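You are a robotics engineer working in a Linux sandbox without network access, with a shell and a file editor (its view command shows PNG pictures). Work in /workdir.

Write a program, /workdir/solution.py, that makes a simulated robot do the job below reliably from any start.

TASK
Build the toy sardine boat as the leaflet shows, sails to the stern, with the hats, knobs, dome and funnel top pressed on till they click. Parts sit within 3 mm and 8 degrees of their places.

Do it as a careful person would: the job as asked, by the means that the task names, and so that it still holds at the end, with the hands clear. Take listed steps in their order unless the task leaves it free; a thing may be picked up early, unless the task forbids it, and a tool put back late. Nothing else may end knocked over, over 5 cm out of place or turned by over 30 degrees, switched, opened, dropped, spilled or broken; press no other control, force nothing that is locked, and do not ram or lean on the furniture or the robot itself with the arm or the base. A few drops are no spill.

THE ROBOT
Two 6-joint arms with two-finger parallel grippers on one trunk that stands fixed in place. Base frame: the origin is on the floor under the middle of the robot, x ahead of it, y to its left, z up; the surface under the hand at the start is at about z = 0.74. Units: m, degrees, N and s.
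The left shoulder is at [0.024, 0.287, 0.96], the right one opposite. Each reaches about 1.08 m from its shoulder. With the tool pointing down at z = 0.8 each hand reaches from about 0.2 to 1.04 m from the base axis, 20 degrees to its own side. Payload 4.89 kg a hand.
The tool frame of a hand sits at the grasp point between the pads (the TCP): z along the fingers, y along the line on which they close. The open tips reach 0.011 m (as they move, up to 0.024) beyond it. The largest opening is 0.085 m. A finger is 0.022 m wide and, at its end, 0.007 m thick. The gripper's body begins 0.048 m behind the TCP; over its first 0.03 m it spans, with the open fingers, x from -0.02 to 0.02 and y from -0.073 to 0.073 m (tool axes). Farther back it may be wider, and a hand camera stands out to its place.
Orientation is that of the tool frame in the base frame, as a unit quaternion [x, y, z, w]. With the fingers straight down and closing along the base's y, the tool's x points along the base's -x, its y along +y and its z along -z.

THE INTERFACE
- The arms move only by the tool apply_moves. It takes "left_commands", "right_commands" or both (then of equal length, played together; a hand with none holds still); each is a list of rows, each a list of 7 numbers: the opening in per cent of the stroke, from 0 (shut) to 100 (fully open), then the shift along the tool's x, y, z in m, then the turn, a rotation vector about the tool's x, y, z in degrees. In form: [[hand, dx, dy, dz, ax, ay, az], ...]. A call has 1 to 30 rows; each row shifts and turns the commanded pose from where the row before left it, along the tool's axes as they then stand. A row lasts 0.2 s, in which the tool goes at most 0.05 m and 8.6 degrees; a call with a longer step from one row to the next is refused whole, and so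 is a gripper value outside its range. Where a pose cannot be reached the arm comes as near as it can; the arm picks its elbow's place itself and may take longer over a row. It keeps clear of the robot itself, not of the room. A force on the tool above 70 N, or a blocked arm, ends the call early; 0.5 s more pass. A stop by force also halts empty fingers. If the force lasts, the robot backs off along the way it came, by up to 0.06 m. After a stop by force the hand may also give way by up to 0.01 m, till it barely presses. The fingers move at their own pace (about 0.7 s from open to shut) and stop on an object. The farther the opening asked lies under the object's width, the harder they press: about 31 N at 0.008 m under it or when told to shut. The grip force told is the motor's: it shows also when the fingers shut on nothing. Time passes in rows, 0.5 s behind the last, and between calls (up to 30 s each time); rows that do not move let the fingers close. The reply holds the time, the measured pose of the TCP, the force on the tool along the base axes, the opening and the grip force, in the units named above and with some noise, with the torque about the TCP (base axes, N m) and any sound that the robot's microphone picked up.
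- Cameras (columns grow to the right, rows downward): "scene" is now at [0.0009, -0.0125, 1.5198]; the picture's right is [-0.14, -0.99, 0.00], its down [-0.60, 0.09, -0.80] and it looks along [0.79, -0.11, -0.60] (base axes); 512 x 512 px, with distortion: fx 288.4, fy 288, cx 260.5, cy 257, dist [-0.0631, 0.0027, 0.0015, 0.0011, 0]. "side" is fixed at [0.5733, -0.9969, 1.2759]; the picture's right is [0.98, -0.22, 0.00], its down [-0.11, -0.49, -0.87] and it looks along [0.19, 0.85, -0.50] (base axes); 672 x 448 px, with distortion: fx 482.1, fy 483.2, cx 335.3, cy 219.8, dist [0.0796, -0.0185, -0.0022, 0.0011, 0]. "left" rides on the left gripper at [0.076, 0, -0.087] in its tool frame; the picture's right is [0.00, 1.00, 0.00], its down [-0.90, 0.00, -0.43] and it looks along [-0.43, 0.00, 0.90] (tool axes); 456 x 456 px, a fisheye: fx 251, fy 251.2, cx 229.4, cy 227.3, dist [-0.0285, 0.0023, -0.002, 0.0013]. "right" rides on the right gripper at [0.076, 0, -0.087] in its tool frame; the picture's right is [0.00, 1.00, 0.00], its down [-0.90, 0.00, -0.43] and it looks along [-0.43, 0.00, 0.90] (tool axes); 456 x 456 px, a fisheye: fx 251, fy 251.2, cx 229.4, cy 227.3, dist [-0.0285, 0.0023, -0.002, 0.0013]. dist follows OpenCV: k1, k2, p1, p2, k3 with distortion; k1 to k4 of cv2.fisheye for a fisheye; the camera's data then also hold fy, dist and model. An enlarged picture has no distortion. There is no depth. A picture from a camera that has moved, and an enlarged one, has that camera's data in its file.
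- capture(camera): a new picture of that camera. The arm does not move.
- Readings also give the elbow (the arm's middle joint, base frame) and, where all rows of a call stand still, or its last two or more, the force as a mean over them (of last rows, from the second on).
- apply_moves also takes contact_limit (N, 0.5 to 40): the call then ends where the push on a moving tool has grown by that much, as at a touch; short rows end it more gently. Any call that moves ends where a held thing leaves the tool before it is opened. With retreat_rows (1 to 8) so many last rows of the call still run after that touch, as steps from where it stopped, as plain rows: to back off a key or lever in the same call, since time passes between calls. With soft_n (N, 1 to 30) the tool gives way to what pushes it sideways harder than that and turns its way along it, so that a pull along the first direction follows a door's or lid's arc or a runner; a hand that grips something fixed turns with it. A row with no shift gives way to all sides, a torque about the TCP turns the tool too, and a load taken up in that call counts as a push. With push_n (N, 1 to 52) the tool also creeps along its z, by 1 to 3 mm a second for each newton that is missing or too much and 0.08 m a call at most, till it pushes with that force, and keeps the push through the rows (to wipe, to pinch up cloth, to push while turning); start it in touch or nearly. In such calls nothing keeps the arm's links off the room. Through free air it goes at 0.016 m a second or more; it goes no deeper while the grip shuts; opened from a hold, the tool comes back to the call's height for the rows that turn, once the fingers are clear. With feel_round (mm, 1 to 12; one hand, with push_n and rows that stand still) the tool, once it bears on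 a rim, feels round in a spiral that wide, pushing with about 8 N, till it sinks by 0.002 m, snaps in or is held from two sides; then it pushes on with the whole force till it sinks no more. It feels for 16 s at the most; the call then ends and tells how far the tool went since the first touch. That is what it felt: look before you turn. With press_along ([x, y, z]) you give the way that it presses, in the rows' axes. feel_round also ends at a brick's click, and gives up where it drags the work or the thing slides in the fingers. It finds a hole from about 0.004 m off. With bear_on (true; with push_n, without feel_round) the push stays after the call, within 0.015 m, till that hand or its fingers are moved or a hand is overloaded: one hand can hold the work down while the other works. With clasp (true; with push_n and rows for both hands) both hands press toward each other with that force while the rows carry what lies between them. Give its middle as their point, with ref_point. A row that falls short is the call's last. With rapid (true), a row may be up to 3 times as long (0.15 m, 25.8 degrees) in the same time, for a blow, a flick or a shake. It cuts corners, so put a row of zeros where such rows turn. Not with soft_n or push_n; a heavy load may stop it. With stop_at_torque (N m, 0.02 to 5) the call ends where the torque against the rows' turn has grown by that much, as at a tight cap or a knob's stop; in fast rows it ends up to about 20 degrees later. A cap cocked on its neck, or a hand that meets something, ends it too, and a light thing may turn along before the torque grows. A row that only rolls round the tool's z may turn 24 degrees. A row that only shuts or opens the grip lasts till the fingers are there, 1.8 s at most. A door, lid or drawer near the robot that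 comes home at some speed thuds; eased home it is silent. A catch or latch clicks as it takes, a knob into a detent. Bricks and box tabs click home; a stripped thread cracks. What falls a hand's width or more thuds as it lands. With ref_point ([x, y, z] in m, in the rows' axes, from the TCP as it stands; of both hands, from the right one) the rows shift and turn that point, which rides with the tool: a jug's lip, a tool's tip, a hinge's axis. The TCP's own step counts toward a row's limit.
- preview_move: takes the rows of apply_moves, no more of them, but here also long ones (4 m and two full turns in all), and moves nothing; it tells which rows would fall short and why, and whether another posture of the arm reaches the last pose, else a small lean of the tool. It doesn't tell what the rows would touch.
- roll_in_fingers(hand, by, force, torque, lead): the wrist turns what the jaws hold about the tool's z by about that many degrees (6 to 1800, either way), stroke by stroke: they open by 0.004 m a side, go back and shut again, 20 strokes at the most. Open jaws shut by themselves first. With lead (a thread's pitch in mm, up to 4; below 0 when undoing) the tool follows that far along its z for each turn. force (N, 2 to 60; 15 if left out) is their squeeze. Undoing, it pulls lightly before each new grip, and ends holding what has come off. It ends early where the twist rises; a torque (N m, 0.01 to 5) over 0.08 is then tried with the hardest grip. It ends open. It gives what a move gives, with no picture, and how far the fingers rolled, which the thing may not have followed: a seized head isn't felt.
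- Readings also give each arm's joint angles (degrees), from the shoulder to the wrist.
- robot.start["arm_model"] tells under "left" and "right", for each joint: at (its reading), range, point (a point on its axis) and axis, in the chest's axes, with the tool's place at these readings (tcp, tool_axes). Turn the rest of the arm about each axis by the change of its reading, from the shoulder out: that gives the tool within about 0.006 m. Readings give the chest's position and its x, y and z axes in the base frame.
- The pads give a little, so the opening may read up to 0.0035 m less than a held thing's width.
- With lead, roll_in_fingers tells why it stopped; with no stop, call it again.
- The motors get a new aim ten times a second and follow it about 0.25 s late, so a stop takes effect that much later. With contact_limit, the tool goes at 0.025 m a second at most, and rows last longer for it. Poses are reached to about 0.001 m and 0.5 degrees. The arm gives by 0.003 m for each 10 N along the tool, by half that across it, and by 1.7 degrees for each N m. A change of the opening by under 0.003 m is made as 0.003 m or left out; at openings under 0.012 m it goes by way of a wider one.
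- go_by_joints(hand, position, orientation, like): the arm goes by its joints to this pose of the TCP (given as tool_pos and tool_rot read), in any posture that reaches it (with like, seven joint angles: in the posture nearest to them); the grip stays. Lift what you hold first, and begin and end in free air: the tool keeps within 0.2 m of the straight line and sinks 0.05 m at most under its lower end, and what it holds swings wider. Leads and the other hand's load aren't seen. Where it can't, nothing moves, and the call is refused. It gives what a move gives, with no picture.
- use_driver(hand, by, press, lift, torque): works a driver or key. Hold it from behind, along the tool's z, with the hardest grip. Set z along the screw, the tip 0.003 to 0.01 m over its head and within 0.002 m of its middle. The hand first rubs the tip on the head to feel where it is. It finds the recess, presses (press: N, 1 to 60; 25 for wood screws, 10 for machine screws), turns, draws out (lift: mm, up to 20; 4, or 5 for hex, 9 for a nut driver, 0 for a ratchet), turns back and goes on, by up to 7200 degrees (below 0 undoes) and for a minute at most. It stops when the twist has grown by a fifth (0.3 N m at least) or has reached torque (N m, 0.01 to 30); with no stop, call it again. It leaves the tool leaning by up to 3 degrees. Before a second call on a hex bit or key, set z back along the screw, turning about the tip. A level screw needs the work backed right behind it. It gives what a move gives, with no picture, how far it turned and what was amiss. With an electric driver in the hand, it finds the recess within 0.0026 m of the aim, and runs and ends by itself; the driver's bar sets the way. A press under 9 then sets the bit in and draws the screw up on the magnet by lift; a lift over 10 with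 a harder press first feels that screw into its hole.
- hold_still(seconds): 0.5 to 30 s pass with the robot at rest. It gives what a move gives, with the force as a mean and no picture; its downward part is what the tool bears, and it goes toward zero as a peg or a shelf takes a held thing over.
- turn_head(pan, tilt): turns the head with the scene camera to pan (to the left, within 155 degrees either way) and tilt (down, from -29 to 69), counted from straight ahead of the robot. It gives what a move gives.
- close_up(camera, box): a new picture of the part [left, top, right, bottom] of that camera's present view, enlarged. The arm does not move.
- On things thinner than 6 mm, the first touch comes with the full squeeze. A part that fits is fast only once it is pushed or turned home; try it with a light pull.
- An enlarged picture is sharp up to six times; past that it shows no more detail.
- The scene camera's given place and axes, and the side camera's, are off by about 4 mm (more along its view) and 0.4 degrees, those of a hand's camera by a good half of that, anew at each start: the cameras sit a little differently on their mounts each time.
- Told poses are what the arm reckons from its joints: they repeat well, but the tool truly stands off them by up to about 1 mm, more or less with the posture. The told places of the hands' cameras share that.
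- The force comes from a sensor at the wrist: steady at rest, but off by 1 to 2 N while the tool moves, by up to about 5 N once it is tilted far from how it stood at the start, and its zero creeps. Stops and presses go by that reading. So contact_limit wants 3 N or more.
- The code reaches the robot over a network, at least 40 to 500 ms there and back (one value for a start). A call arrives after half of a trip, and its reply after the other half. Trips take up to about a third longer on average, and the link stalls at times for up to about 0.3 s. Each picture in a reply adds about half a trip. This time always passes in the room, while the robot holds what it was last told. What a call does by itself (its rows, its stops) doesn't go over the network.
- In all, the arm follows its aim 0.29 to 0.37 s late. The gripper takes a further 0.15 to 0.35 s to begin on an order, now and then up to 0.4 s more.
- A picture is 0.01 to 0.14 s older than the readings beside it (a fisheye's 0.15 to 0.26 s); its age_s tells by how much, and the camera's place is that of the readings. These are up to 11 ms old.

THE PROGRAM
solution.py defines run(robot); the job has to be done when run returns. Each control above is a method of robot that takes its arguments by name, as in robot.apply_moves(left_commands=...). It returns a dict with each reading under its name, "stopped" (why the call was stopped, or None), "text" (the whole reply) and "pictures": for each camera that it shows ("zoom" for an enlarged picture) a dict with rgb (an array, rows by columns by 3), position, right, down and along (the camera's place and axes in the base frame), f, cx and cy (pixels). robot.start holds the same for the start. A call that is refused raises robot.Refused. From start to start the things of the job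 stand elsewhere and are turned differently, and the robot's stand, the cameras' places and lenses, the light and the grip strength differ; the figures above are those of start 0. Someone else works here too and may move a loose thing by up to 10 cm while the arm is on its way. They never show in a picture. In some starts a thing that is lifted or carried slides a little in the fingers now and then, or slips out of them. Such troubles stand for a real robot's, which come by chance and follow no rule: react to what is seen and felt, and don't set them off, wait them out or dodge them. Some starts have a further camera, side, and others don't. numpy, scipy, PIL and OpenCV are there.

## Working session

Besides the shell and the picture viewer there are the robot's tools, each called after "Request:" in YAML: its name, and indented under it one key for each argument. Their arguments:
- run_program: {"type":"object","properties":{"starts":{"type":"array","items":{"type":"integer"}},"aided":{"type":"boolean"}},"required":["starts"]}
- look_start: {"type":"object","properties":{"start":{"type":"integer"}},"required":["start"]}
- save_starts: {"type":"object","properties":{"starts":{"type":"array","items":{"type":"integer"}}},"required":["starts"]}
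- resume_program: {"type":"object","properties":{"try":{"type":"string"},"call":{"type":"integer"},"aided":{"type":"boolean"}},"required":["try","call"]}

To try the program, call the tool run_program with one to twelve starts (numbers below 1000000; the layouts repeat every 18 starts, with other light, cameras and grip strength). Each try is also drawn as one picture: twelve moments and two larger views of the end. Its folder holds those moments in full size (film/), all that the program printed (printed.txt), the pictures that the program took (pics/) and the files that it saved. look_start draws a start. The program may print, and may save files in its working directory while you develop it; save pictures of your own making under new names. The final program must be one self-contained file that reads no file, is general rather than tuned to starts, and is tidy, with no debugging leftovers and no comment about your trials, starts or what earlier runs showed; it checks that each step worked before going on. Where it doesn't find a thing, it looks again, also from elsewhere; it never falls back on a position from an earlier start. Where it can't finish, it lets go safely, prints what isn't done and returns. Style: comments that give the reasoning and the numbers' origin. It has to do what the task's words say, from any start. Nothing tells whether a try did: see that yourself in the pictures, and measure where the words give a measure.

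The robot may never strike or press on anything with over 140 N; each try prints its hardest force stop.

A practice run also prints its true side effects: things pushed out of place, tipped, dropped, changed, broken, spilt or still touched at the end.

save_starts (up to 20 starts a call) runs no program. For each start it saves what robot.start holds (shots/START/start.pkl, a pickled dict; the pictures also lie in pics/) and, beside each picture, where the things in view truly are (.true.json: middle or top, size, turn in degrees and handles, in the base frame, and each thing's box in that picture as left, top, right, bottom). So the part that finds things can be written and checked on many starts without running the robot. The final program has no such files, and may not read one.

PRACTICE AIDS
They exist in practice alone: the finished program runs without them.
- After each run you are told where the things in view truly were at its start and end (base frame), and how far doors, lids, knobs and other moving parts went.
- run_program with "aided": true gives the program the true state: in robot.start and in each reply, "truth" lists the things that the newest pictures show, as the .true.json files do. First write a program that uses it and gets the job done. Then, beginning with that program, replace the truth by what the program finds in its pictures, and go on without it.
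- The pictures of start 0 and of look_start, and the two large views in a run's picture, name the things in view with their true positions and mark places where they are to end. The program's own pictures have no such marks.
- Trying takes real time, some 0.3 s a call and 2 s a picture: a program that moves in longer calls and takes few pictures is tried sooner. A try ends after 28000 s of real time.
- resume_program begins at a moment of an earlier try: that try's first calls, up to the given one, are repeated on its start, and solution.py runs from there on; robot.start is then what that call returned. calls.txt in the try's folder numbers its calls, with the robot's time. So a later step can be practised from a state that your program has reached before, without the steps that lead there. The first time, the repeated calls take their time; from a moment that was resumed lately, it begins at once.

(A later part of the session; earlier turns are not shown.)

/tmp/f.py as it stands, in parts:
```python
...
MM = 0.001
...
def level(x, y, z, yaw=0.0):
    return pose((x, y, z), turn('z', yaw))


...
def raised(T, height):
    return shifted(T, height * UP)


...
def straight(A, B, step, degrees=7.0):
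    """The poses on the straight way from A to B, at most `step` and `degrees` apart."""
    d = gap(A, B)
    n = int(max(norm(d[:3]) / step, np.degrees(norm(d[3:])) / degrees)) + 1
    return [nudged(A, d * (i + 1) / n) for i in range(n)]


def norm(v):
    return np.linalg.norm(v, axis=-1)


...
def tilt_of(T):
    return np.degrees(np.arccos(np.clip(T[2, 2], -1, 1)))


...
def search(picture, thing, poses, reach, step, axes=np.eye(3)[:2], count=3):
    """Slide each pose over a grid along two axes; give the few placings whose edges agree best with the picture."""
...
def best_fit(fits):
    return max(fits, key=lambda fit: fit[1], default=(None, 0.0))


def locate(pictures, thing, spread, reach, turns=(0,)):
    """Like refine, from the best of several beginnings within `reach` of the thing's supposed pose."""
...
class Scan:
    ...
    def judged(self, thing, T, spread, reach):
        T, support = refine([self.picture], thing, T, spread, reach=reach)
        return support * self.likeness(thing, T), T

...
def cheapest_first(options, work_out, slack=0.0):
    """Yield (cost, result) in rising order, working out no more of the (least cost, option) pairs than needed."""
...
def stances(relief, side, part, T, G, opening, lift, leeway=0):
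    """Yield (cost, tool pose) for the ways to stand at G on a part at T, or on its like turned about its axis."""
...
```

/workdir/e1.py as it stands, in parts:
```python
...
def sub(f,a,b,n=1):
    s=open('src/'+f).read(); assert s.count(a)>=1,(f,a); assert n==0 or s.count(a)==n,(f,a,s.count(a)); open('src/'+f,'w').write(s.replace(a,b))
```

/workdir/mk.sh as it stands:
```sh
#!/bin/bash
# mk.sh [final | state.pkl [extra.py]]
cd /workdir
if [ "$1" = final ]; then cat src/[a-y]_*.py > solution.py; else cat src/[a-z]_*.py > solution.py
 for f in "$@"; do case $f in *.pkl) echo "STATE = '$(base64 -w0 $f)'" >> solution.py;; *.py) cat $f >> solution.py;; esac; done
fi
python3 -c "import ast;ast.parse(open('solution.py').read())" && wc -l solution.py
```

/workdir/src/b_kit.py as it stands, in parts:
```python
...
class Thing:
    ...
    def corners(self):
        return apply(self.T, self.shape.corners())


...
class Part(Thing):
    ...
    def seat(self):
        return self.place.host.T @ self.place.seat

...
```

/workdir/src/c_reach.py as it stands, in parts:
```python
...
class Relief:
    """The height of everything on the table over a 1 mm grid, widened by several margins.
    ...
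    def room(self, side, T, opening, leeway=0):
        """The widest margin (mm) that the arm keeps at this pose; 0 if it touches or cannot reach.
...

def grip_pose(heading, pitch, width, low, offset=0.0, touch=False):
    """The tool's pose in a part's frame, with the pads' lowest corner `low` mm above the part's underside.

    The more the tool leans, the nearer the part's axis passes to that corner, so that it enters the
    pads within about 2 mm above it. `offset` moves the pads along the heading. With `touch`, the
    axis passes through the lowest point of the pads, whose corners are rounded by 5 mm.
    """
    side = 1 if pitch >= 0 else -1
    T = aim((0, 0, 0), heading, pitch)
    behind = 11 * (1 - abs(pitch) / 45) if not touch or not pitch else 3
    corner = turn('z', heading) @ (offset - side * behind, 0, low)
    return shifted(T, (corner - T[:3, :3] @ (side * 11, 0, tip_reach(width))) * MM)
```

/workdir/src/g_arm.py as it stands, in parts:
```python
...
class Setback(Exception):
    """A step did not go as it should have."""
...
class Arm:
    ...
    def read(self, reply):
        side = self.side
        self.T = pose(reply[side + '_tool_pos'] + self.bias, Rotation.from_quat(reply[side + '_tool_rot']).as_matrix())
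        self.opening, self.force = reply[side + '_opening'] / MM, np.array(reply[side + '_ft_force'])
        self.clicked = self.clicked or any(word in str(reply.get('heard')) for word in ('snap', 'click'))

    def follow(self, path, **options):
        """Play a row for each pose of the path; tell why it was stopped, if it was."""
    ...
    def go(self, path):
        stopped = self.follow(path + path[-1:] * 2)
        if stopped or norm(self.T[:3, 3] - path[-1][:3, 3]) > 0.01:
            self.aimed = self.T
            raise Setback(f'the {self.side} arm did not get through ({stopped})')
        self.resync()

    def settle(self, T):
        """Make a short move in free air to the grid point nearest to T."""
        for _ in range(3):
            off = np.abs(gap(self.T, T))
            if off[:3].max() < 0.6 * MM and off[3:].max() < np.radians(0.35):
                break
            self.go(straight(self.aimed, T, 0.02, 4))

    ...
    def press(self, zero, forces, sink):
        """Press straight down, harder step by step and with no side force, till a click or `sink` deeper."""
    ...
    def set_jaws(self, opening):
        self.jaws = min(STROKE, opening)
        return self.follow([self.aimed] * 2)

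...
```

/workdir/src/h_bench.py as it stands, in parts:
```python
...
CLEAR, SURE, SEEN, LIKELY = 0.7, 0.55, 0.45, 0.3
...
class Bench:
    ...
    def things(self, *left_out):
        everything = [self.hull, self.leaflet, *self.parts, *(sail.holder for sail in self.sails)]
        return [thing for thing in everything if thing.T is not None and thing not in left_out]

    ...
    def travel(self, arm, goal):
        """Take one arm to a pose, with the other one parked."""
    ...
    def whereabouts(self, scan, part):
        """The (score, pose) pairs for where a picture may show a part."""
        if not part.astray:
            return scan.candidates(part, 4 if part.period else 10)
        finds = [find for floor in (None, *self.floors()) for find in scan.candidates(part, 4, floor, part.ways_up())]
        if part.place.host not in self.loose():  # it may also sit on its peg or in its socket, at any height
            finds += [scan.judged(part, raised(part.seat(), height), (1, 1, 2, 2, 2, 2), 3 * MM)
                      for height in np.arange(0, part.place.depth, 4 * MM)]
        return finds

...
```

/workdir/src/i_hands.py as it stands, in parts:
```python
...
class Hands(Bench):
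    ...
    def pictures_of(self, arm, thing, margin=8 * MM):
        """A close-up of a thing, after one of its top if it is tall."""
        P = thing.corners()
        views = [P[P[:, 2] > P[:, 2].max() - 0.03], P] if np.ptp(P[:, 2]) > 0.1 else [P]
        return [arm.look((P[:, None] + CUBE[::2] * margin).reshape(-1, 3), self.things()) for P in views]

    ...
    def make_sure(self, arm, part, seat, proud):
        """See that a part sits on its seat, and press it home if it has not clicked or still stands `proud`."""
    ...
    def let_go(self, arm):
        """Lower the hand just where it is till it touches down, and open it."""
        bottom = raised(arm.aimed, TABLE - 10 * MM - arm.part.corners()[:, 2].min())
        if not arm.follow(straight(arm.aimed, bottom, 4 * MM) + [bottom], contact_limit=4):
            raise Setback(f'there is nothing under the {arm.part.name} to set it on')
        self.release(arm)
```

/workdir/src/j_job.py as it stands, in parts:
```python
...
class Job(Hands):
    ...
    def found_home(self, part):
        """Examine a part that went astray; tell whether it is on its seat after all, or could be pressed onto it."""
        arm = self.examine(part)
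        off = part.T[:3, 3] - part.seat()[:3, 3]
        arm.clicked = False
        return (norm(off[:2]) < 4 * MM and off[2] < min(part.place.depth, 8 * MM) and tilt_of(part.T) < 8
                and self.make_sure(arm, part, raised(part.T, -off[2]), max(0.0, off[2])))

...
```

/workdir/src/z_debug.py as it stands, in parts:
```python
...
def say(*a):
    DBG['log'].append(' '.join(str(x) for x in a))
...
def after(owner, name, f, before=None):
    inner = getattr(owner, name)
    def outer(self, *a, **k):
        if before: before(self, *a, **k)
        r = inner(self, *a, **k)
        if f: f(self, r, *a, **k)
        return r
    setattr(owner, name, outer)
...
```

```bash
cd /workdir; cat src/i_hands.py src/z_debug.py x2.py
```

```text
# ---------------------------------------------------------------------------
# Handling a part
# ---------------------------------------------------------------------------

FLAT = (5, 5, 0.7, 0.05, 0.05, 5)  # the doubt about a thing that rests on a level surface: mm, then degrees


class Hands(Bench):
    def visibility(self, arm, thing, T, above=0.0):
        """The share of a thing, up from a height, that other things would leave in view from a tool pose."""
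        counts = [np.sum(edges_seen(arm.view(things, T), thing, thing.T)[0][:, 2] >= above)
                  for things in (self.things(), [])]
        return counts[0] / max(counts[1], 30)

    def pictures_of(self, arm, thing, margin=8 * MM):
        """A close-up of a thing, after one of its top if it is tall."""
        P = thing.corners()
        views = [P[P[:, 2] > P[:, 2].max() - 0.03], P] if np.ptp(P[:, 2]) > 0.1 else [P]
        return [arm.look((P[:, None] + CUBE[::2] * margin).reshape(-1, 3), self.things()) for P in views]

    def lose(self, part):
        part.misses.append(part.T[:3, 3])
        part.astray = True
        raise Setback(f'the {part.name} is not where it was seen')

    def sight(self, arm, part):
        """Measure a loose part from close by."""
        spread, turns = FLAT, (-4, 0, 4) if part.period else (0,)
        if part.holder and part.holder.T is not None and norm(gap(part.holder.T, part.T)[:3] - PLATE * UP) < 0.015:
            # A mast leans in its holder, and from above that looks much like a shift: the holder fixes its foot.
            T, support = locate(self.pictures_of(arm, part.holder), part.holder, FLAT, 8 * MM, turns)
            spread, turns = (4, 4, 0.7, 2, 2, 4), (0,)
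            if support > SEEN:
                part.holder.T, spread = T, (0.3, 0.3, 0.3, 1.2, 1.2, 3)
                part.T = T @ level(0, 0, PLATE, 180 * round(yaw_of(inverse(T) @ part.T) / 180))
        T, support = locate(self.pictures_of(arm, part), part, spread, 8 * MM, turns)
        if support < (SEEN if part.astray else SURE):  # one that is astray has just been examined
            self.lose(part)
        part.T = T

    def viewpoints(self, arm, part):
        """Rate and give the best two tool poses for seeing a part: close, unhindered and up to a radian apart."""
        P, relief, poses = part.corners(), Relief(self.things()), []
        for heading, pitch in itertools.product(range(-150, 151, 30), (-25, 0, 20, 40)):
            # The camera's axis crosses the tool's 72 mm beyond the TCP.
            tools = [aim(middle_of(P), heading, pitch) @ pose(-(norm(np.ptp(P, axis=0)) / 2 + back) * UP)
                     for back in (0.06, 0.12, 0.2)]
            poses += itertools.islice((T for T in tools if relief.room(arm.side, T, arm.opening) >= 8), 1)
        sights = {i: (T @ MOUNT)[:3, 3] - middle_of(P) for i, T in enumerate(poses)}
        worth = [min(0.8, self.visibility(arm, part, T)) / norm(sights[i]) for i, T in enumerate(poses)]
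        return max(((worth[i] * worth[j] * min(1, norm(unit(sights[i]) - unit(sights[j]))), arm, poses[i], poses[j])
                    for i, j in itertools.combinations(sights, 2)), key=lambda pair: pair[0], default=(0, arm))

    def examine(self, part):
        """Look at a part that went astray from two sides, to tell how it lies; give the arm that looked."""
        _, arm, *views = max((self.viewpoints(arm, part) for arm in self.arms.values()), key=lambda pair: pair[0])
        size, pictures = norm(np.ptp(part.corners(), axis=0)), []
        for T in views:
            self.travel(arm, T)
            pictures += self.pictures_of(arm, part, 15 * MM)
        step, fits = max(1 * MM, size / 60), []
        for poses in [[part.T]] + [resting(part, footing(part.corners()), tip, step) for tip in part.ways_up()]:
            for picture in pictures:
                fits += [refine(pictures, part, T, (4, 4, 2, 6, 6, 6), reach=2 * step)
                         for T in search(picture, part, poses, 12 * step, step, count=2)]
        # Where two ways up fit about alike, it is taken to stand: that can be put right at the next look.
        T, support = best_fit((T, support + 0.08 * (tilt_of(T) < 8)) for T, support in fits)
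        if support < SURE:
            self.lose(part)
        part.T = upright(T) if tilt_of(T) < 8 else T
        drops = np.array([TABLE] + [floor.z for floor in self.floors()]) - part.corners()[:, 2].min()
        if np.abs(drops).min() < 2.5 * MM:
            part.T = raised(part.T, drops[np.abs(drops).argmin()])
        return arm

    def pick(self, part, transfer):
        arm, grip, twist = self.arms[transfer.side], transfer.grip, level(0, 0, 0, transfer.twist)
        part.T = transfer.pick @ transfer.hold @ inverse(twist)
        arm.jaws = gape(grip, transfer.twist)
        hovers = [raised(transfer.pick, headroom(part, grip) + 0.02 * k) for k in range(6)]
        hovers = [T for T in hovers if joints(arm.side, T, 3) is not None]
        self.travel(arm, max(hovers, key=lambda T: min(0.8, self.visibility(arm, part, T))))
        self.sight(arm, part)
        part.astray = True  # till it has been set down as planned
        tool = part.T @ twist @ inverse(transfer.hold)
        above = raised(tool, headroom(part, grip) - 8 * MM)
        arm.go(straight(arm.aimed, above, 0.02))
        if arm.follow(straight(above, tool, 4 * MM) + [tool], contact_limit=4) and arm.T[2, 3] > tool[2, 3] + 2 * MM:
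            arm.go(straight(arm.aimed, above, 0.01))
            raise Setback(f'the fingers met something beside the {part.name}')
        arm.resync()
        arm.set_jaws(0)
        part.T = part.T @ twist
        arm.part, arm.grip, arm.hold = part, grip, inverse(arm.T) @ part.T
        arm.hold[1, 3] -= apply(arm.hold, (0, 0, grip.low * MM))[1]  # the jaws centre it
        if not -3 < arm.opening - grip.width < 2:
            self.release(arm)
            raise Setback(f'the jaws did not close on the {part.name}')
        lifted = raised((upright(part.T) if tilt_of(part.T) < 5 else part.T) @ inverse(arm.hold), 1 * MM)
        clear = raised(lifted, 0.03 if part.holder else 0.01)
        arm.go(straight(arm.aimed, lifted, 2 * MM) + straight(lifted, clear, 6 * MM))

    def release(self, arm):
        part, arm.part = arm.part, None
        arm.set_jaws(max(arm.opening, arm.grip.width) + RELEASE)
        arm.resync()
        arm.go(straight(arm.aimed, raised(arm.aimed, headroom(part, arm.grip) - 5 * MM), 0.01))

    def check_hold(self, arm, pictures):
        """Measure how the part sits in the fingers; tell whether it was seen there."""
        part, axes = arm.part, arm.T[:3, :3]
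        part.T = arm.T @ arm.hold
        centre = apply(part.T, (0, 0, (arm.grip.low + 3) * MM))
        # The part's size in the picture tells its distance less well than the arm knows it from the grip.
        along = unit(centre - pictures[0].T[:3, 3])
        slanted = np.column_stack([np.cross(axes[:, 1], along), axes[:, 1], along]), axes
        spread = (1.5, 0.3, 0.1, 1, 2, 3) if part.holder else (1.5, 0.3, 0.1, 0.4, 1, 0.5)
        T, support = refine(pictures, part, part.T, spread, slanted, centre, (4 if part.holder else 1.5) * MM)
        if support < CLEAR:
            # It may have slid between the pads, or swung about the line on which they close.
            swung = [nudged(part.T, np.r_[0, 0, 0, np.radians(a) * axes[:, 1]], centre) for a in range(-30, 31, 3)]
            for begin in search(pictures[-1 if part.holder else 0], part, swung, 0.01, 1 * MM, axes.T[::2]):
                slid, better = refine(pictures, part, begin, (3, 0.3, 3, 0.6, 4, 1), axes, centre, 2 * MM)
                if better > support + 0.15:  # the looser fit alone gains up to 0.1
                    T, support = slid, better
        if support > SEEN:
            part.T, arm.hold = T, inverse(arm.T) @ T
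        return support > SEEN

    def line_up(self, arm, place):
        """Look at the part in the hand and at its host in the same pictures, so that their errors cancel.

        Gives the host's pose as they show it.
        """
        part, host, things = arm.part, place.host, self.things()
        mouth = apply(host.T @ place.seat, CUBE * (0.015, 0.015, -min(0.02, place.depth)) + place.depth * UP)
        P = part.corners()
        pictures = [arm.look(np.vstack([mouth, P[P[:, 2] < part.T[2, 3] + 0.06]]), things)]
        if part.holder:
            pictures.append(arm.look(P, things))
        elif host is self.hull:
            pictures.append(arm.look(apply(host.T, np.r_[place.seat[:2, 3], 0] + CUBE * (0.1, 0.06, 0.02)), things))
        elif host in self.sails:
            pictures.append(arm.look(host.corners(), things))
        seen = self.check_hold(arm, pictures)
        if host is BARE_TABLE:
            return host.T
        if not seen:
            raise Setback(f'the {part.name} is not seen in the fingers')
        for picture in pictures:
            picture.screens = arm.screens(things)
        if host is self.hull:
            return self.sight_hull(pictures, (2, 2, 0.7, 0.25, 0.25, 0.6), 10 * MM)
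        lean = 1.5 if host in self.sails else 0.7
        T, support = locate(pictures, host, (1.5, 1.5, 0.6, lean, lean, 3), 5 * MM)
        if support < SEEN:
            if host in self.parts:
                host.placed, host.astray = False, True
            raise Setback(f'the {host.name} is not where it was')
        host.T = T
        return T

    def approach(self, arm, place):
        """The tool's pose over a place, with the part as it is held and turned as suits the arm best; or None."""
        part, relief, G = arm.part, Relief(self.things(arm.part)), inverse(arm.hold)
        # The hold is never quite the planned one, so the limits are eased: the part may
        # be let go 1.5 mm high, or up to 11 mm high if that is only to set it down.
        for drop in (1.5 * MM,) if place.depth else (1.5 * MM, 5 * MM, 11 * MM):
            goal, lift = raised(place.host.T @ landing(place, arm.grip), drop), place.depth + HOVER - 1.5 * MM
            for _, tool in stances(relief, arm.side, part, goal, G, arm.grip.width + RELEASE - 2, lift, leeway=3):
                if route(relief, arm.side, arm.aimed, raised(tool, lift), arm.opening, part, arm.hold):
                    return raised(tool, lift)
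        return None

    def vantage(self, arm, host, over):
        """The pose `over`, or one beside it if a cap held there would hide the top of its host."""
        if host in self.parts:
            relief, aside = Relief(self.things(arm.part)), np.cross(over[:3, 1], UP)
            for T in (over, shifted(over, 0.02 * aside), shifted(over, -0.02 * aside)):
                arm.part.T = T @ arm.hold
                if (self.visibility(arm, host, T, host.shape.corners()[:, 2].max() - 0.025) > 0.3
                        and relief.room(arm.side, T, arm.opening, 3)):
                    return T
        return over

    def bring(self, arm, place):
        """Carry the part over its place and line it up; give the tool's pose for letting go, and the seat's."""
        for _ in range(3):
            over = self.approach(arm, place)
            if over is None:
                break
            self.travel(arm, self.vantage(arm, place.host, over))
            spot = landing(place, arm.grip)
            spot = spot @ level(0, 0, 0, yaw_of(inverse(place.host.T @ spot) @ over @ arm.hold))
            planned = place.host.T @ spot @ inverse(arm.hold)
            host = self.line_up(arm, place)
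            goal = host @ spot @ inverse(arm.hold)
            # A small correction leaves the planned margins as they are; a large one has to be planned anew.
            change = gap(planned, goal)
            if norm(change[:3]) < 6 * MM and norm(change[3:]) < np.radians(4):
                return goal, host @ place.seat
        raise Setback(f'the {arm.part.name}, as it is held, cannot be brought to its place')

    def lower(self, arm, goal, depth, home):
        """Slide the part down its pegs or into its socket, to the tool pose `goal` or until it catches for good.

        Gives the height at which it stopped, and the force reading in free air.
        """
        arm.settle(raised(goal, depth + 3 * MM if depth else arm.T[2, 3] - goal[2, 3]))
        zero = arm.force

        def height():
            return arm.T[2, 3] - goal[2, 3]

        for _ in range(3):
            # Slowly through the mouth, where it may catch, and faster from there on.
            slow = np.arange(height() - 1 * MM, max(-1 * MM, depth - 4 * MM), -1.25 * MM)
            fast = np.arange(min(depth - 4 * MM, height() - 1 * MM), -1 * MM, -3 * MM)
            arm.follow([raised(arm.aimed, h - height()) for h in (*slow, *fast, -1 * MM, -1 * MM)], contact_limit=5)
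            caught = height()
            if caught < home or not depth:
                break
            # Pegs and sockets are chamfered: leant on lightly, a part that has caught shows the way in.
            arm.press(zero, (5, 7, 8, 8), 2 * MM)
            if height() > caught - 1 * MM:
                break
        return height(), zero

    def put(self, arm, place):
        part = arm.part
        snaps = part.clicks and place is part.place
        # This far down, a part cannot miss any more: a cap is pressed the rest of the way, another part drops.
        engaged = min(place.depth - 3 * MM, 8 * MM)
        # The hull slides at 3 N, so a part that misses is lifted and tried 1.5 mm aside, never rubbed about.
        for miss in [np.zeros(3)] * 2 + [turn('z', angle) @ (1.5 * MM, 0, 0) for angle in (0, 180, 60, 240, 120, 300)]:
            goal, seat = self.bring(arm, place)
            arm.clicked = False
            height, zero = self.lower(arm, shifted(goal, miss), place.depth, engaged if snaps else 2.5 * MM)
            if height < engaged or not place.depth:
                break
            arm.go(straight(arm.aimed, raised(arm.aimed, place.depth + HOVER - height), 5 * MM))
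        else:
            raise Setback(f'the {part.name} does not go on')
        if snaps:
            arm.press(zero, (9, 13, 17, 21, 25), height + 1 * MM)
        if place.host.shape is HOLDER:
            other = next(sail for sail in self.sails if sail.holder is place.host)
            part.holder, other.holder = other.holder, part.holder
        self.release(arm)
        if place is not part.place:
            part.T = place.host.T @ place.seat
            part.astray = tilt_of(part.T) > 3
        elif not self.make_sure(arm, part, seat, height):
            raise Setback(f'the {part.name} is not home')

    def make_sure(self, arm, part, seat, proud):
        """See that a part sits on its seat, and press it home if it has not clicked or still stands `proud`."""
        home = part.clicks and arm.clicked
        for presses_left in () if home else (2, 1, 0):
            part.T, fits = raised(seat, proud), []
            pictures = self.pictures_of(arm, part)
            for height in (0, proud) if proud > 2 * MM else (0,):
                part.T = raised(seat, height)
                fits.append(locate(pictures, part, (0.7, 0.7, 2, 2, 2, 3), 4 * MM))
            T, support = best_fit(fits)
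            proud = max(0.0, T[2, 3] - seat[2, 3])
            part.T = raised(seat, proud)
            # One view tells the height to about 1 mm and the tilt to about 1.5 degrees.
            home = support > SEEN and proud < 2.5 * MM and tilt_of(T) < 5
            if home and not part.clicks or support < LIKELY or not presses_left:
                break
            self.press_on_top(arm, part, (12, 20, 27, 34, 41, 48, 52, 52) if part.clicks else (6, 9))
            if part.clicks and arm.clicked:
                home = True
                break
        if home:
            if part.clicks and not arm.clicked:
                print(f'No click was heard from the {part.name}, but it is down and gives no further.')
            part.T, part.placed, part.astray = part.seat(), True, False
        return home

    def press_on_top(self, arm, part, forces):
        """Press a part down with the shut fingertips: held between the pads, it would slide at about 20 N."""
        top = part.shape.corners()[:, 2].max() / MM
        relief = Relief(self.things(part))
        ways = cheapest_first([(abs(pitch) / 10, grip_pose(heading, pitch, 0, top, touch=True))
                               for pitch in PITCHES for heading in ((0, 90) if part.period else (0,))],
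                              lambda G: itertools.islice(stances(relief, arm.side, part, part.T, G, 12, 0.015), 1))
        for _, tool in itertools.islice(ways, 1):
            arm.jaws = 0
            self.travel(arm, raised(tool, 0.015))
            arm.settle(raised(tool, 9 * MM))
            zero = arm.force
            arm.follow(straight(arm.aimed, raised(arm.aimed, -12 * MM), 1.5 * MM), contact_limit=4)
            arm.press(zero, forces, 8 * MM)
            arm.go(straight(arm.aimed, raised(tool, 0.015), 5 * MM))
            if relief.room(arm.side, arm.aimed, 30, 3):
                arm.set_jaws(30)  # so that the camera sees the part again

    def let_go(self, arm):
        """Lower the hand just where it is till it touches down, and open it."""
        bottom = raised(arm.aimed, TABLE - 10 * MM - arm.part.corners()[:, 2].min())
        if not arm.follow(straight(arm.aimed, bottom, 4 * MM) + [bottom], contact_limit=4):
            raise Setback(f'there is nothing under the {arm.part.name} to set it on')
        self.release(arm)


# ======== development only ========
import pickle, time, traceback
from PIL import Image
np.set_printoptions(precision=1, suppress=True, linewidth=200)
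D6 = np.array([1e3, 1e3, 1e3, 57.296, 57.296, 57.296])
DBG = dict(calls=0, n=0, log=[], depth=0, last=None)
def say(*a):
    DBG['log'].append(' '.join(str(x) for x in a))
def flush():
    open('log.txt', 'w').write('\n'.join(DBG['log']) + '\n')
def draw(pictures, thing, T, tag):
    ims = []
    for pic in pictures:
        im = pic.rgb.copy()
        for p in edges_seen(pic, thing, T)[1]:
            cv2.circle(im, tuple(np.round(p * 16).astype(int)), 10, (255, 0, 255), -1, cv2.LINE_AA, 4)
        ims.append(im)
    h = max(i.shape[0] for i in ims)
    DBG['n'] += 1
    Image.fromarray(np.hstack([np.pad(i, ((0, h - len(i)), (0, 0), (0, 0))) for i in ims])).save(f"f{DBG['n']:03d}.jpg", quality=88)
    pickle.dump(dict(pics=[dict(rgb=cv2.imencode('.png', p.rgb)[1], f=p.f, centre=p.centre, T=p.T, told=p.told, screens=[(t.name, S) for t, S in p.screens]) for p in pictures], name=thing.name, T=T, prior=thing.T), open(f"f{DBG['n']:03d}.pkl", 'wb'))
    return f"f{DBG['n']:03d}"
def wrap_fit(name):
    inner = globals()[name]
    def outer(pictures, thing, *a, **k):
        DBG['depth'] += 1
        try: T, s = inner(pictures, thing, *a, **k)
        finally: DBG['depth'] -= 1
        if not DBG['depth']:
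            say(f'   {name} {thing.name} s={s:.2f} d=', gap(thing.T, T) * D6, draw(pictures, thing, T, name))
        return T, s
    globals()[name] = outer
def quiet(owner, name):
    inner = getattr(owner, name) if owner else globals()[name]
    def outer(*a, **k):
        DBG['depth'] += 1
        try: return inner(*a, **k)
        finally: DBG['depth'] -= 1
    setattr(owner, name, outer) if owner else globals().__setitem__(name, outer)
wrap_fit('refine'); wrap_fit('locate')
quiet(Scan, 'candidates'); quiet(Bench, 'find_leaflet'); quiet(Bench, 'find_sails'); quiet(None, 'mount_error')
def after(owner, name, f, before=None):
    inner = getattr(owner, name)
    def outer(self, *a, **k):
        if before: before(self, *a, **k)
        r = inner(self, *a, **k)
        if f: f(self, r, *a, **k)
        return r
    setattr(owner, name, outer)
after(Arm, 'find_mount', lambda s, r: say('calib', s.side, round(r[1], 2), gap(np.eye(4), r[0]) * D6))
def _found(s, r, picture, scores):
    im = picture.rgb.copy()
    for t in s.things():
        for p in edges_seen(picture, t, t.T)[1]:
            cv2.circle(im, tuple(np.round(p * 16).astype(int)), 8, (255, 0, 255), -1, cv2.LINE_AA, 4)
    DBG['n'] += 1
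    Image.fromarray(im).save(f"f{DBG['n']:03d}.jpg")
    say('found', f"f{DBG['n']:03d}", *[f"{p.name}:{scores.get(p, 0):.2f}" for p in s.loose() if scores.get(p, 0) < 0.65])
after(Bench, 'find_parts', _found)
after(Bench, 'survey', lambda s, r: say('survey', *[f'{t.name}={t.T[0,3]*1e3:.0f},{t.T[1,3]*1e3:.0f},{yaw_of(t.T):.0f}' for t in s.things()]))
def _pick(s, part, t):
    say(f' pick {part.name} {t.side} {tuple(t.grip)[1:]} tw {t.twist} pitch {-np.degrees(np.arcsin(t.pick[2,0])):.0f} at', part.T[:3, 3] * 1e3, 'call', DBG['calls'])
after(Hands, 'pick', None, _pick)
def _state(s, part):
    flush()
    keep = s.robot
    s.robot = None
    state = dict(T={t.name: t.T for t in s.things()}, placed=[p.name for p in s.aboard()], holders=[p.holder.name for p in s.sails], head=s.head_correction, top=s.top,
                 arms={k: (a.bias, a.correction, a.aimed, a.jaws) for k, a in s.arms.items()})
    s.robot = keep
    pickle.dump(state, open(f"state{DBG['calls']}.pkl", 'wb'))
    say(f"== {part.name} call {DBG['calls']} t={time.time() - DBG['t0']:.0f}")
after(Job, 'advance', None, _state)
_init = Setback.__init__
def _setback(s, *a):
    _init(s, *a); say('SETBACK', *a, 'call', DBG['calls']); flush()
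Setback.__init__ = _setback
def _follow(s, r, path, **k):
    if k or r or DBG.get('press') or not s.jaws and len(path) == 2:
        say(f'     {s.side[0]} n={len(path)} {list(k.values()) or ""} {'stop' if r else ''} z={s.T[2,3]*1e3:.1f} short', (s.T[:3, 3] - path[-1][:3, 3]) * 1e3, 'F', s.force, f'open {s.opening:.1f}', *DBG['extra'])
after(Arm, 'follow', _follow)
after(Arm, 'press', lambda s, r, *a: DBG.update(press=0), lambda s, *a: DBG.update(press=1))
after(Hands, 'put', None, lambda s, arm, place: say(' put on', place.host.name, 'call', DBG['calls']))
class Spy:
    def __init__(s, robot): s._r = robot
    def __getattr__(s, n):
        v = getattr(s._r, n)
        if not callable(v) or n == 'Refused': return v
        def call(**k):
            DBG['calls'] += 1
            r = v(**k)
            DBG['extra'] = [l[:100] for l in r['text'].split('\n') if l.split(':')[0] not in r and 'joints allow' not in l and l.strip() and 'stopped in row' not in l]
            DBG['extra'] += [f'{k}={r[k]}' for k in r if 'sound' in k or 'hear' in k]
            if DBG['extra'] and n == 'apply_moves' and 'contact_limit' not in k and not DBG.get('press'): say('     !', DBG['extra'])
            if r.get('stopped') and 'force on the tool changed' not in r['stopped']: say('     STOP', r['stopped'], 'call', DBG['calls'], 'open', r['left_opening'], r['right_opening'], r['left_tool_pos'], r['right_tool_pos'])
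            return r
        return call
def _resume(spy):
    import base64
    S = pickle.loads(base64.b64decode(STATE))
    spy.start = spy.hold_still(seconds=0.5)
    def load(s):
        by = {p.holder.name: p.holder for p in s.sails}
        for p, n in zip(s.sails, S.get('holders', by)): p.holder = by[n]
        for t in [s.hull, s.leaflet, *s.parts, *by.values()]: t.T = S['T'].get(t.name)
        for p in s.parts: p.placed = p.name in S['placed']
        s.head_correction, s.top = S['head'], S['top']
        for k, a in s.arms.items():
            a.bias, a.correction, a.aimed, a.jaws = S['arms'][k]; a.read(spy.start)
        def once(): del s.survey
        def once2(): del s.fetch_early
        s.fetch_early = once2
        for p in s.parts: p.astray = p.name in ASTRAY
        if ASTRAY:
            for a in s.arms.values(): a.aimed = a.T; a.jaws = a.opening
        else: s.survey = once
    Bench.calibrate = load
STATE = None; ASTRAY = ()
def attempt(step, *a):
    try: step(*a)
    except Setback as e: print(f'Setback: {e}.'); return False
    except Exception as e: say('ERROR', traceback.format_exc()); print('ERROR', repr(e)); flush(); return False
    return True
quiet(Bench, 'whereabouts')
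def _examine(inner):
    def outer(s, part):
        DBG['depth'] += 1; shots = []
        keep = s.pictures_of
        s.pictures_of = lambda *a: (shots.extend(r := keep(*a)), r)[1]
        try: return inner(s, part)
        finally:
            DBG['depth'] -= 1; del s.pictures_of
            if shots: say('   examine', part.name, 'at', part.T[:3, 3] * 1e3, 'axis', part.T[:3, 2], f'tilt {tilt_of(part.T):.0f} s={refine.__closure__[0].cell_contents(shots, part, part.T, [1]*6)[1]:.2f}', draw(shots, part, part.T, ''))
    return outer
Hands.examine = _examine(Hands.examine)
_run = run
def run(robot):
    DBG['t0'] = time.time()
    try:
        spy = Spy(robot)
        if STATE: _resume(spy)
        _run(spy)
    except Exception as e:
        say(traceback.format_exc()); print('EXC', repr(e))
    say('end', DBG['calls'], round(time.time() - DBG['t0']))
    flush()
def run(robot):
    DBG['t0'] = time.time()
    spy = Spy(robot); _resume(spy)
    job = Job(spy); job.calibrate()
    arm = job.arms['left']; arm.aimed = arm.T; arm.jaws = arm.opening
    part = job.parts[-1]; part.T = raised(part.seat(), 2 * MM)
    job.arms['right'].aimed = job.arms['right'].T
    def wrench():
        r = spy.hold_still(seconds=1); arm.read(r)
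        return np.array(r['left_ft_force']), np.array(r['left_moment'])
    try:
        for behind in BEHIND:
            for _ in range(2):
                T, s = locate(job.pictures_of(arm, part), part, (3, 3, 0.3, 1, 1, 3), 5 * MM)
                part.T = level(*T[:2, 3], part.seat()[2, 3] + 2 * MM)
            relief = Relief(job.things(part))
            G = grip_pose(0, PITCH, 0, 13.8, offset=3 - behind, touch=True)
            tool = next(stances(relief, 'left', part, part.T, G, 12, 0.015))[1]
            arm.jaws = 0
            job.travel(arm, raised(tool, 0.015)); arm.settle(raised(tool, 9 * MM))
            F0, M0 = wrench()
            arm.follow(straight(arm.aimed, raised(arm.aimed, -12 * MM), 1.5 * MM), contact_limit=4)
            give = arm.T[:3, :3] @ np.diag(GIVE) @ arm.T[:3, :3].T
            for force in (6, 12, 18, 24, 30):
                goal = shifted(arm.aimed, give @ (arm.force - F0 - force * UP))
                arm.follow(straight(arm.aimed, goal, 2 * MM) + [goal])
                F, M = wrench(); F = F - F0; M = M - M0
                r0 = np.cross(F, M) / (F @ F); top = part.T[2, 3] + 13.8 * MM
                c = arm.T[:3, 3] + r0 + F * (top - 1 * MM - arm.T[2, 3] - r0[2]) / F[2]
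                local = apply(inverse(arm.T), c) * 1e3
                hd = np.cross(UP, arm.T[:3, 1]); off = c - part.T[:3, 3]
                say('behind', behind, 'F', F, 'contact in tool', local, 'off axis along', round(-off @ hd * 1e3, 1), 'across', round(off @ arm.T[:3, 1] * 1e3, 1), 'z', round(arm.T[2, 3] * 1e3, 1), 'SNAP' * arm.clicked)
                if arm.clicked: break
            arm.go(straight(arm.aimed, raised(tool, 0.015), 5 * MM)); arm.set_jaws(30)
            if arm.clicked: break
    except Exception: say(traceback.format_exc())
    flush()
BEHIND, PITCH = (5, 3, 1.5, 0, -1.5), 15
```

```bash
cd /workdir; cat e1.py; cat > e5.py <<'EOF'
from e1 import sub
s = open('src/i_hands.py').read()
a = s.index("    def make_sure(self"); b = s.index("    def let_go(self")
new = '''    def make_sure(self, arm, part, seat, proud):
        """See to it that a part, which may still stand `proud` of its seat, is home; tell whether it is."""
        home = self.click_home(arm, part, seat) if part.clicks else self.push_home(arm, part, seat, proud)
        if home:
            part.T, part.placed, part.astray = part.seat(), True, False
        return home

    def push_home(self, arm, part, seat, proud):
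        for presses_left in (2, 1, 0):
            part.T, fits = raised(seat, proud), []
            pictures = self.pictures_of(arm, part)
            for height in (0, proud) if proud > 2 * MM else (0,):
                part.T = raised(seat, height)
                fits.append(locate(pictures, part, (0.7, 0.7, 2, 2, 2, 3), 4 * MM))
            T, support = best_fit(fits)
            proud = max(0.0, T[2, 3] - seat[2, 3])
            part.T = raised(seat, proud)
            # One view tells the height to about 1 mm and the tilt to about 1.5 degrees.
            if support > SEEN and proud < 2.5 * MM and tilt_of(T) < 5:
                return True
            if support < LIKELY or not presses_left:
                return False
            self.press_on_top(arm, part, (6, 9))

    def click_home(self, arm, part, seat):
        """Press a cap till it clicks. It jams if it is pressed off its middle, so up to three spots are tried."""
        part.T, down = raised(seat, SNAP), False
        for behind in (1, -1, 3):
            if arm.clicked:
                break
            # A masthead has up to 7 mm of play, so the cap is sought anew each time.
            T, support = locate(self.pictures_of(arm, part, 12 * MM), part, (3, 3, 0.5, 1.5, 1.5, 3), 8 * MM)
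            if support < LIKELY:
                return False
            part.T = level(*T[:2, 3], seat[2, 3] + SNAP)
            down |= abs(self.press_on_top(arm, part, (12, 19, 26, 33, 40, 45, 48), behind) - SNAP) < 2.5 * MM
        if down and not arm.clicked:
            print(f'No click was heard from the {part.name}, but it is down and gives no further.')
        return arm.clicked or down

    def press_on_top(self, arm, part, forces, behind=1):
        """Press a part down with the shut fingertips, and tell how far below its supposed top they came to rest.

        Held between the pads, it would slide at 13 to 21 N. A leaning hand presses with the pads'
        slightly rounded corner, which is set `behind` the part's axis (mm).
        """
        top, relief = part.shape.corners()[:, 2].max() / MM, Relief(self.things(part))
        ways = cheapest_first([(abs(pitch) / 10, grip_pose(heading, pitch, 0, top, behind=behind if pitch else None))
                               for pitch in PITCHES for heading in ((0, 90) if part.period else (0,))],
                              lambda G: itertools.islice(stances(relief, arm.side, part, part.T, G, 12, 0.015), 1))
        _, tool = next(ways, (None, None))
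        if tool is None:
            raise Setback(f'the top of the {part.name} is out of reach')
        arm.jaws = 0
        self.travel(arm, raised(tool, 0.015))
        arm.settle(raised(tool, 9 * MM))
        zero = arm.force
        arm.follow(straight(arm.aimed, raised(arm.aimed, -12 * MM), 1.5 * MM), contact_limit=4)
        arm.press(zero, forces, 8 * MM)
        sunk = tool[2, 3] - arm.T[2, 3]
        arm.go(straight(arm.aimed, raised(tool, 0.015), 5 * MM))
        if relief.room(arm.side, arm.aimed, 30, 3):
            arm.set_jaws(30)  # so that the camera sees the part again
        return sunk

'''
open('src/i_hands.py', 'w').write(s[:a] + new + s[b:])
sub('src/i_hands.py', "level surface: mm, then degrees\n", "level surface: mm, then degrees\nSNAP = 2 * MM  # how far a cap sinks as it clicks\n")
sub('src/c_reach.py', "def grip_pose(heading, pitch, width, low, offset=0.0, touch=False):", "def grip_pose(heading, pitch, width, low, offset=0.0, behind=None):")
sub('src/c_reach.py', '''    The more the tool leans, the nearer the part's axis passes to that corner, so that it enters the
    pads within about 2 mm above it. `offset` moves the pads along the heading. With `touch`, the
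    axis passes through the lowest point of the pads, whose corners are rounded by 5 mm.
''', '''    That corner lies `behind` the part's axis; unless given, the nearer to it the more the tool leans, so
    that the axis enters the pads within about 2 mm above the corner. `offset` moves the pads along the heading.
''')
sub('src/c_reach.py', "    behind = 11 * (1 - abs(pitch) / 45) if not touch or not pitch else 3\n", "    behind = 11 * (1 - abs(pitch) / 45) if behind is None else behind\n")
sub('src/h_bench.py', '''            finds += [scan.judged(part, raised(part.seat(), height), (1, 1, 2, 2, 2, 2), 3 * MM)
                      for height in np.arange(0, part.place.depth, 4 * MM)]
''', '''            seats = [raised(part.seat(), height) for height in np.arange(0, part.place.depth, 4 * MM)]
            finds += [scan.judged(part, T, (1, 1, 2, 2, 2, 2), 3 * MM)
                      for T in seats + search(scan.picture, part, seats, 9 * MM, 1 * MM)]
''')
sub('src/j_job.py', '''        return (norm(off[:2]) < 4 * MM and off[2] < min(part.place.depth, 8 * MM) and tilt_of(part.T) < 8
''', '''        return (norm(off[:2]) < 9 * MM and abs(off[2]) < min(part.place.depth, 8 * MM) and tilt_of(part.T) < 8
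''')
EOF
python3 e5.py; grep -n "found_home" -A8 src/j_job.py | head -30; cat stats4.py
```

```text
import re
def sub(f,a,b,n=1):
    s=open('src/'+f).read(); assert s.count(a)>=1,(f,a); assert n==0 or s.count(a)==n,(f,a,s.count(a)); open('src/'+f,'w').write(s.replace(a,b))
91:    def found_home(self, part):
92-        """Examine a part that went astray; tell whether it is on its seat after all, or could be pressed onto it."""
93-        arm = self.examine(part)
94-        off = part.T[:3, 3] - part.seat()[:3, 3]
95-        arm.clicked = False
96-        return (norm(off[:2]) < 4 * MM and off[2] < min(part.place.depth, 8 * MM) and tilt_of(part.T) < 8
97-                and self.make_sure(arm, part, raised(part.T, -off[2]), max(0.0, off[2])))
98-
99-    def advance(self, part):
--
104:        if part.astray and self.found_home(part):
105-            return
106-        things = self.things(part)
107-        relief = Relief(things)
108-        if tilt_of(part.T) > 8:
109-            sockets = [part.place] + self.stopovers(part, things) if part.holder else []
110-            _, transfer = first_free(part, rightings(part, self.free_spots(part, things), sockets, relief), relief)
111-        else:
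112-            cost, transfer = direct(part, part.T, part.place, relief)
import sys,glob,re
for d in sorted(glob.glob(f'/workdir/runs/{sys.argv[1]}*')):
    out=[];p=0
    for l in open(d+'/log.txt'):
        if l.startswith('== '): n=l[3:l.index(' call')]; tops=0; mx=0
        m=re.search(r'F \[([^]]*)\]',l)
        if m:
            f=float(m[1].split()[2])
            if '[4]' in l and 'open 0.0' in l: tops+=1
            if 'heard=snap' in l: out.append(f'{n.split()[0] if "knob" in n or "hat" in n else n.split()[1]}{"T"*tops} {p:.0f}-{f:.0f}')
            p=f
        elif 'snap' in l: out.append(n+' ?')
    print(d[-3:],' | '.join(out))Traceback (most recent call last):
  File "/workdir/e5.py", line 71, in <module>
    sub('src/i_hands.py', "level surface: mm, then degrees\n", "level surface: mm, then degrees\nSNAP = 2 * MM  # how far a cap sinks as it clicks\n")
    ~~~^^^^^^^^^^^^^^^^^^^^^^^^^^^^^^^^^^^^^^^^^^^^^^^^^^^^^^^^^^^^^^^^^^^^^^^^^^^^^^^^^^^^^^^^^^^^^^^^^^^^^^^^^^^^^^^^^^^^^^^^^^^^^^^^^^^^^^^^^^^^^^^
  File "/workdir/e1.py", line 3, in sub
    s=open('src/'+f).read(); assert s.count(a)>=1,(f,a); assert n==0 or s.count(a)==n,(f,a,s.count(a)); open('src/'+f,'w').write(s.replace(a,b))
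      ~~~~^^^^^^^^^^
FileNotFoundError: [Errno 2] No such file or directory: 'src/src/i_hands.py'
```

```bash
cd /workdir; sed -i "s#sub('src/#sub('#" e5.py; python3 e5.py; grep -n "def found_home" -A8 src/j_job.py; grep -n "SNAP" src/*.py; python3 stats4.py 019
cat > x3.py <<'EOF'
_press = Arm.press
def _weak(s, zero, forces, sink):
    if forces[0] == 9: forces = (3,)
    return _press(s, zero, forces, sink)
Arm.press = _weak
EOF
./mk.sh x3.py
```

```text
91:    def found_home(self, part):
92-        """Examine a part that went astray; tell whether it is on its seat after all, or could be pressed onto it."""
93-        arm = self.examine(part)
94-        off = part.T[:3, 3] - part.seat()[:3, 3]
95-        arm.clicked = False
96-        return (norm(off[:2]) < 9 * MM and abs(off[2]) < min(part.place.depth, 8 * MM) and tilt_of(part.T) < 8
97-                and self.make_sure(arm, part, raised(part.T, -off[2]), max(0.0, off[2])))
98-
99-    def advance(self, part):
src/i_hands.py:8:SNAP = 2 * MM  # how far a cap sinks as it clicks
src/i_hands.py:285:        part.T, down = raised(seat, SNAP), False
src/i_hands.py:293:            part.T = level(*T[:2, 3], seat[2, 3] + SNAP)
src/i_hands.py:294:            down |= abs(self.press_on_top(arm, part, (12, 19, 26, 33, 40, 45, 48), behind) - SNAP) < 2.5 * MM
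200 dome 9-12 | topT 17-22 | white 7-12 | red 4-6
201 domeT 15-23 | topT 9-16 | white 6-8 | red 3-5 | blue 10-12 | gold 5-9
202 dome 15-17 | top 15-19 | white 4-7 | red 4-6 | blue 12-15 | gold 8-10
203 dome 17-22 | top 14-18 | white 1-6 | red 5-9 | blue 19-23 | gold 18-21
204 domeT 15-21 | top 16-17 | white 6-8 | red 3-6 | blueT 10-15 | gold 6-10
205 domeT 16-23 | topT 15-20 | white 3-6 | red 6-10
206 dome 7-11 | topT 9-16 | white 4-4 | red 3-5 | blue 16-19 | gold 14-16
207 domeT 8-15 | topT 8-15 | white 6-10
208 dome 13-14 | topT 15-21 | white 6-7 | red 6-10 | blue 10-14 | gold 10-14
209 dome 7-11 | top 15-15
210 dome 15-17 | top 13-15 | white 6-10 | red 5-8 | blue 6-7 | gold 12-14
211 domeT 16-22 | topT 16-24 | white 4-6 | red 4-4 | blue 11-13 | goldT 49-51
2183 solution.py
```

```bash
cd /workdir; cat >> src/z_debug.py <<'EOF'
after(Hands, 'press_on_top', lambda s, r, arm, part, *a: say(f' top {part.name} sunk {r*1e3:.1f} click {arm.clicked} pitch {-np.degrees(np.arcsin(arm.T[2,0])):.0f}', a[1:]))
EOF
./mk.sh x3.py; cat summ.py
```

```text
2184 solution.py
import pickle, json, glob, numpy as np
from PIL import Image
ims=[]
for s in range(18):
    d=pickle.load(open(f'shots/{s}/start.pkl','rb'))
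    print('=== start',s, d['left_tool_pos'], d['left_tool_rot'], d['right_tool_pos'], d['right_tool_rot'], d['chest position'], d['chest axes'][0], d['head pan, tilt'], list(d['pictures']), [ (k, v['rgb'].shape[:2], v['f']) for k,v in d['pictures'].items()])
    th={}
    for f in glob.glob(f'shots/{s}/pics/*.true.json'):
        for t in json.load(open(f))['things']:
            th[(t['name'],tuple(t['centre']))]=t
    for k,t in th.items():
        print('   ',t['name'],t['centre'],t['size'],t['yaw'],t['tilt'],t['foot_top_z'])
```

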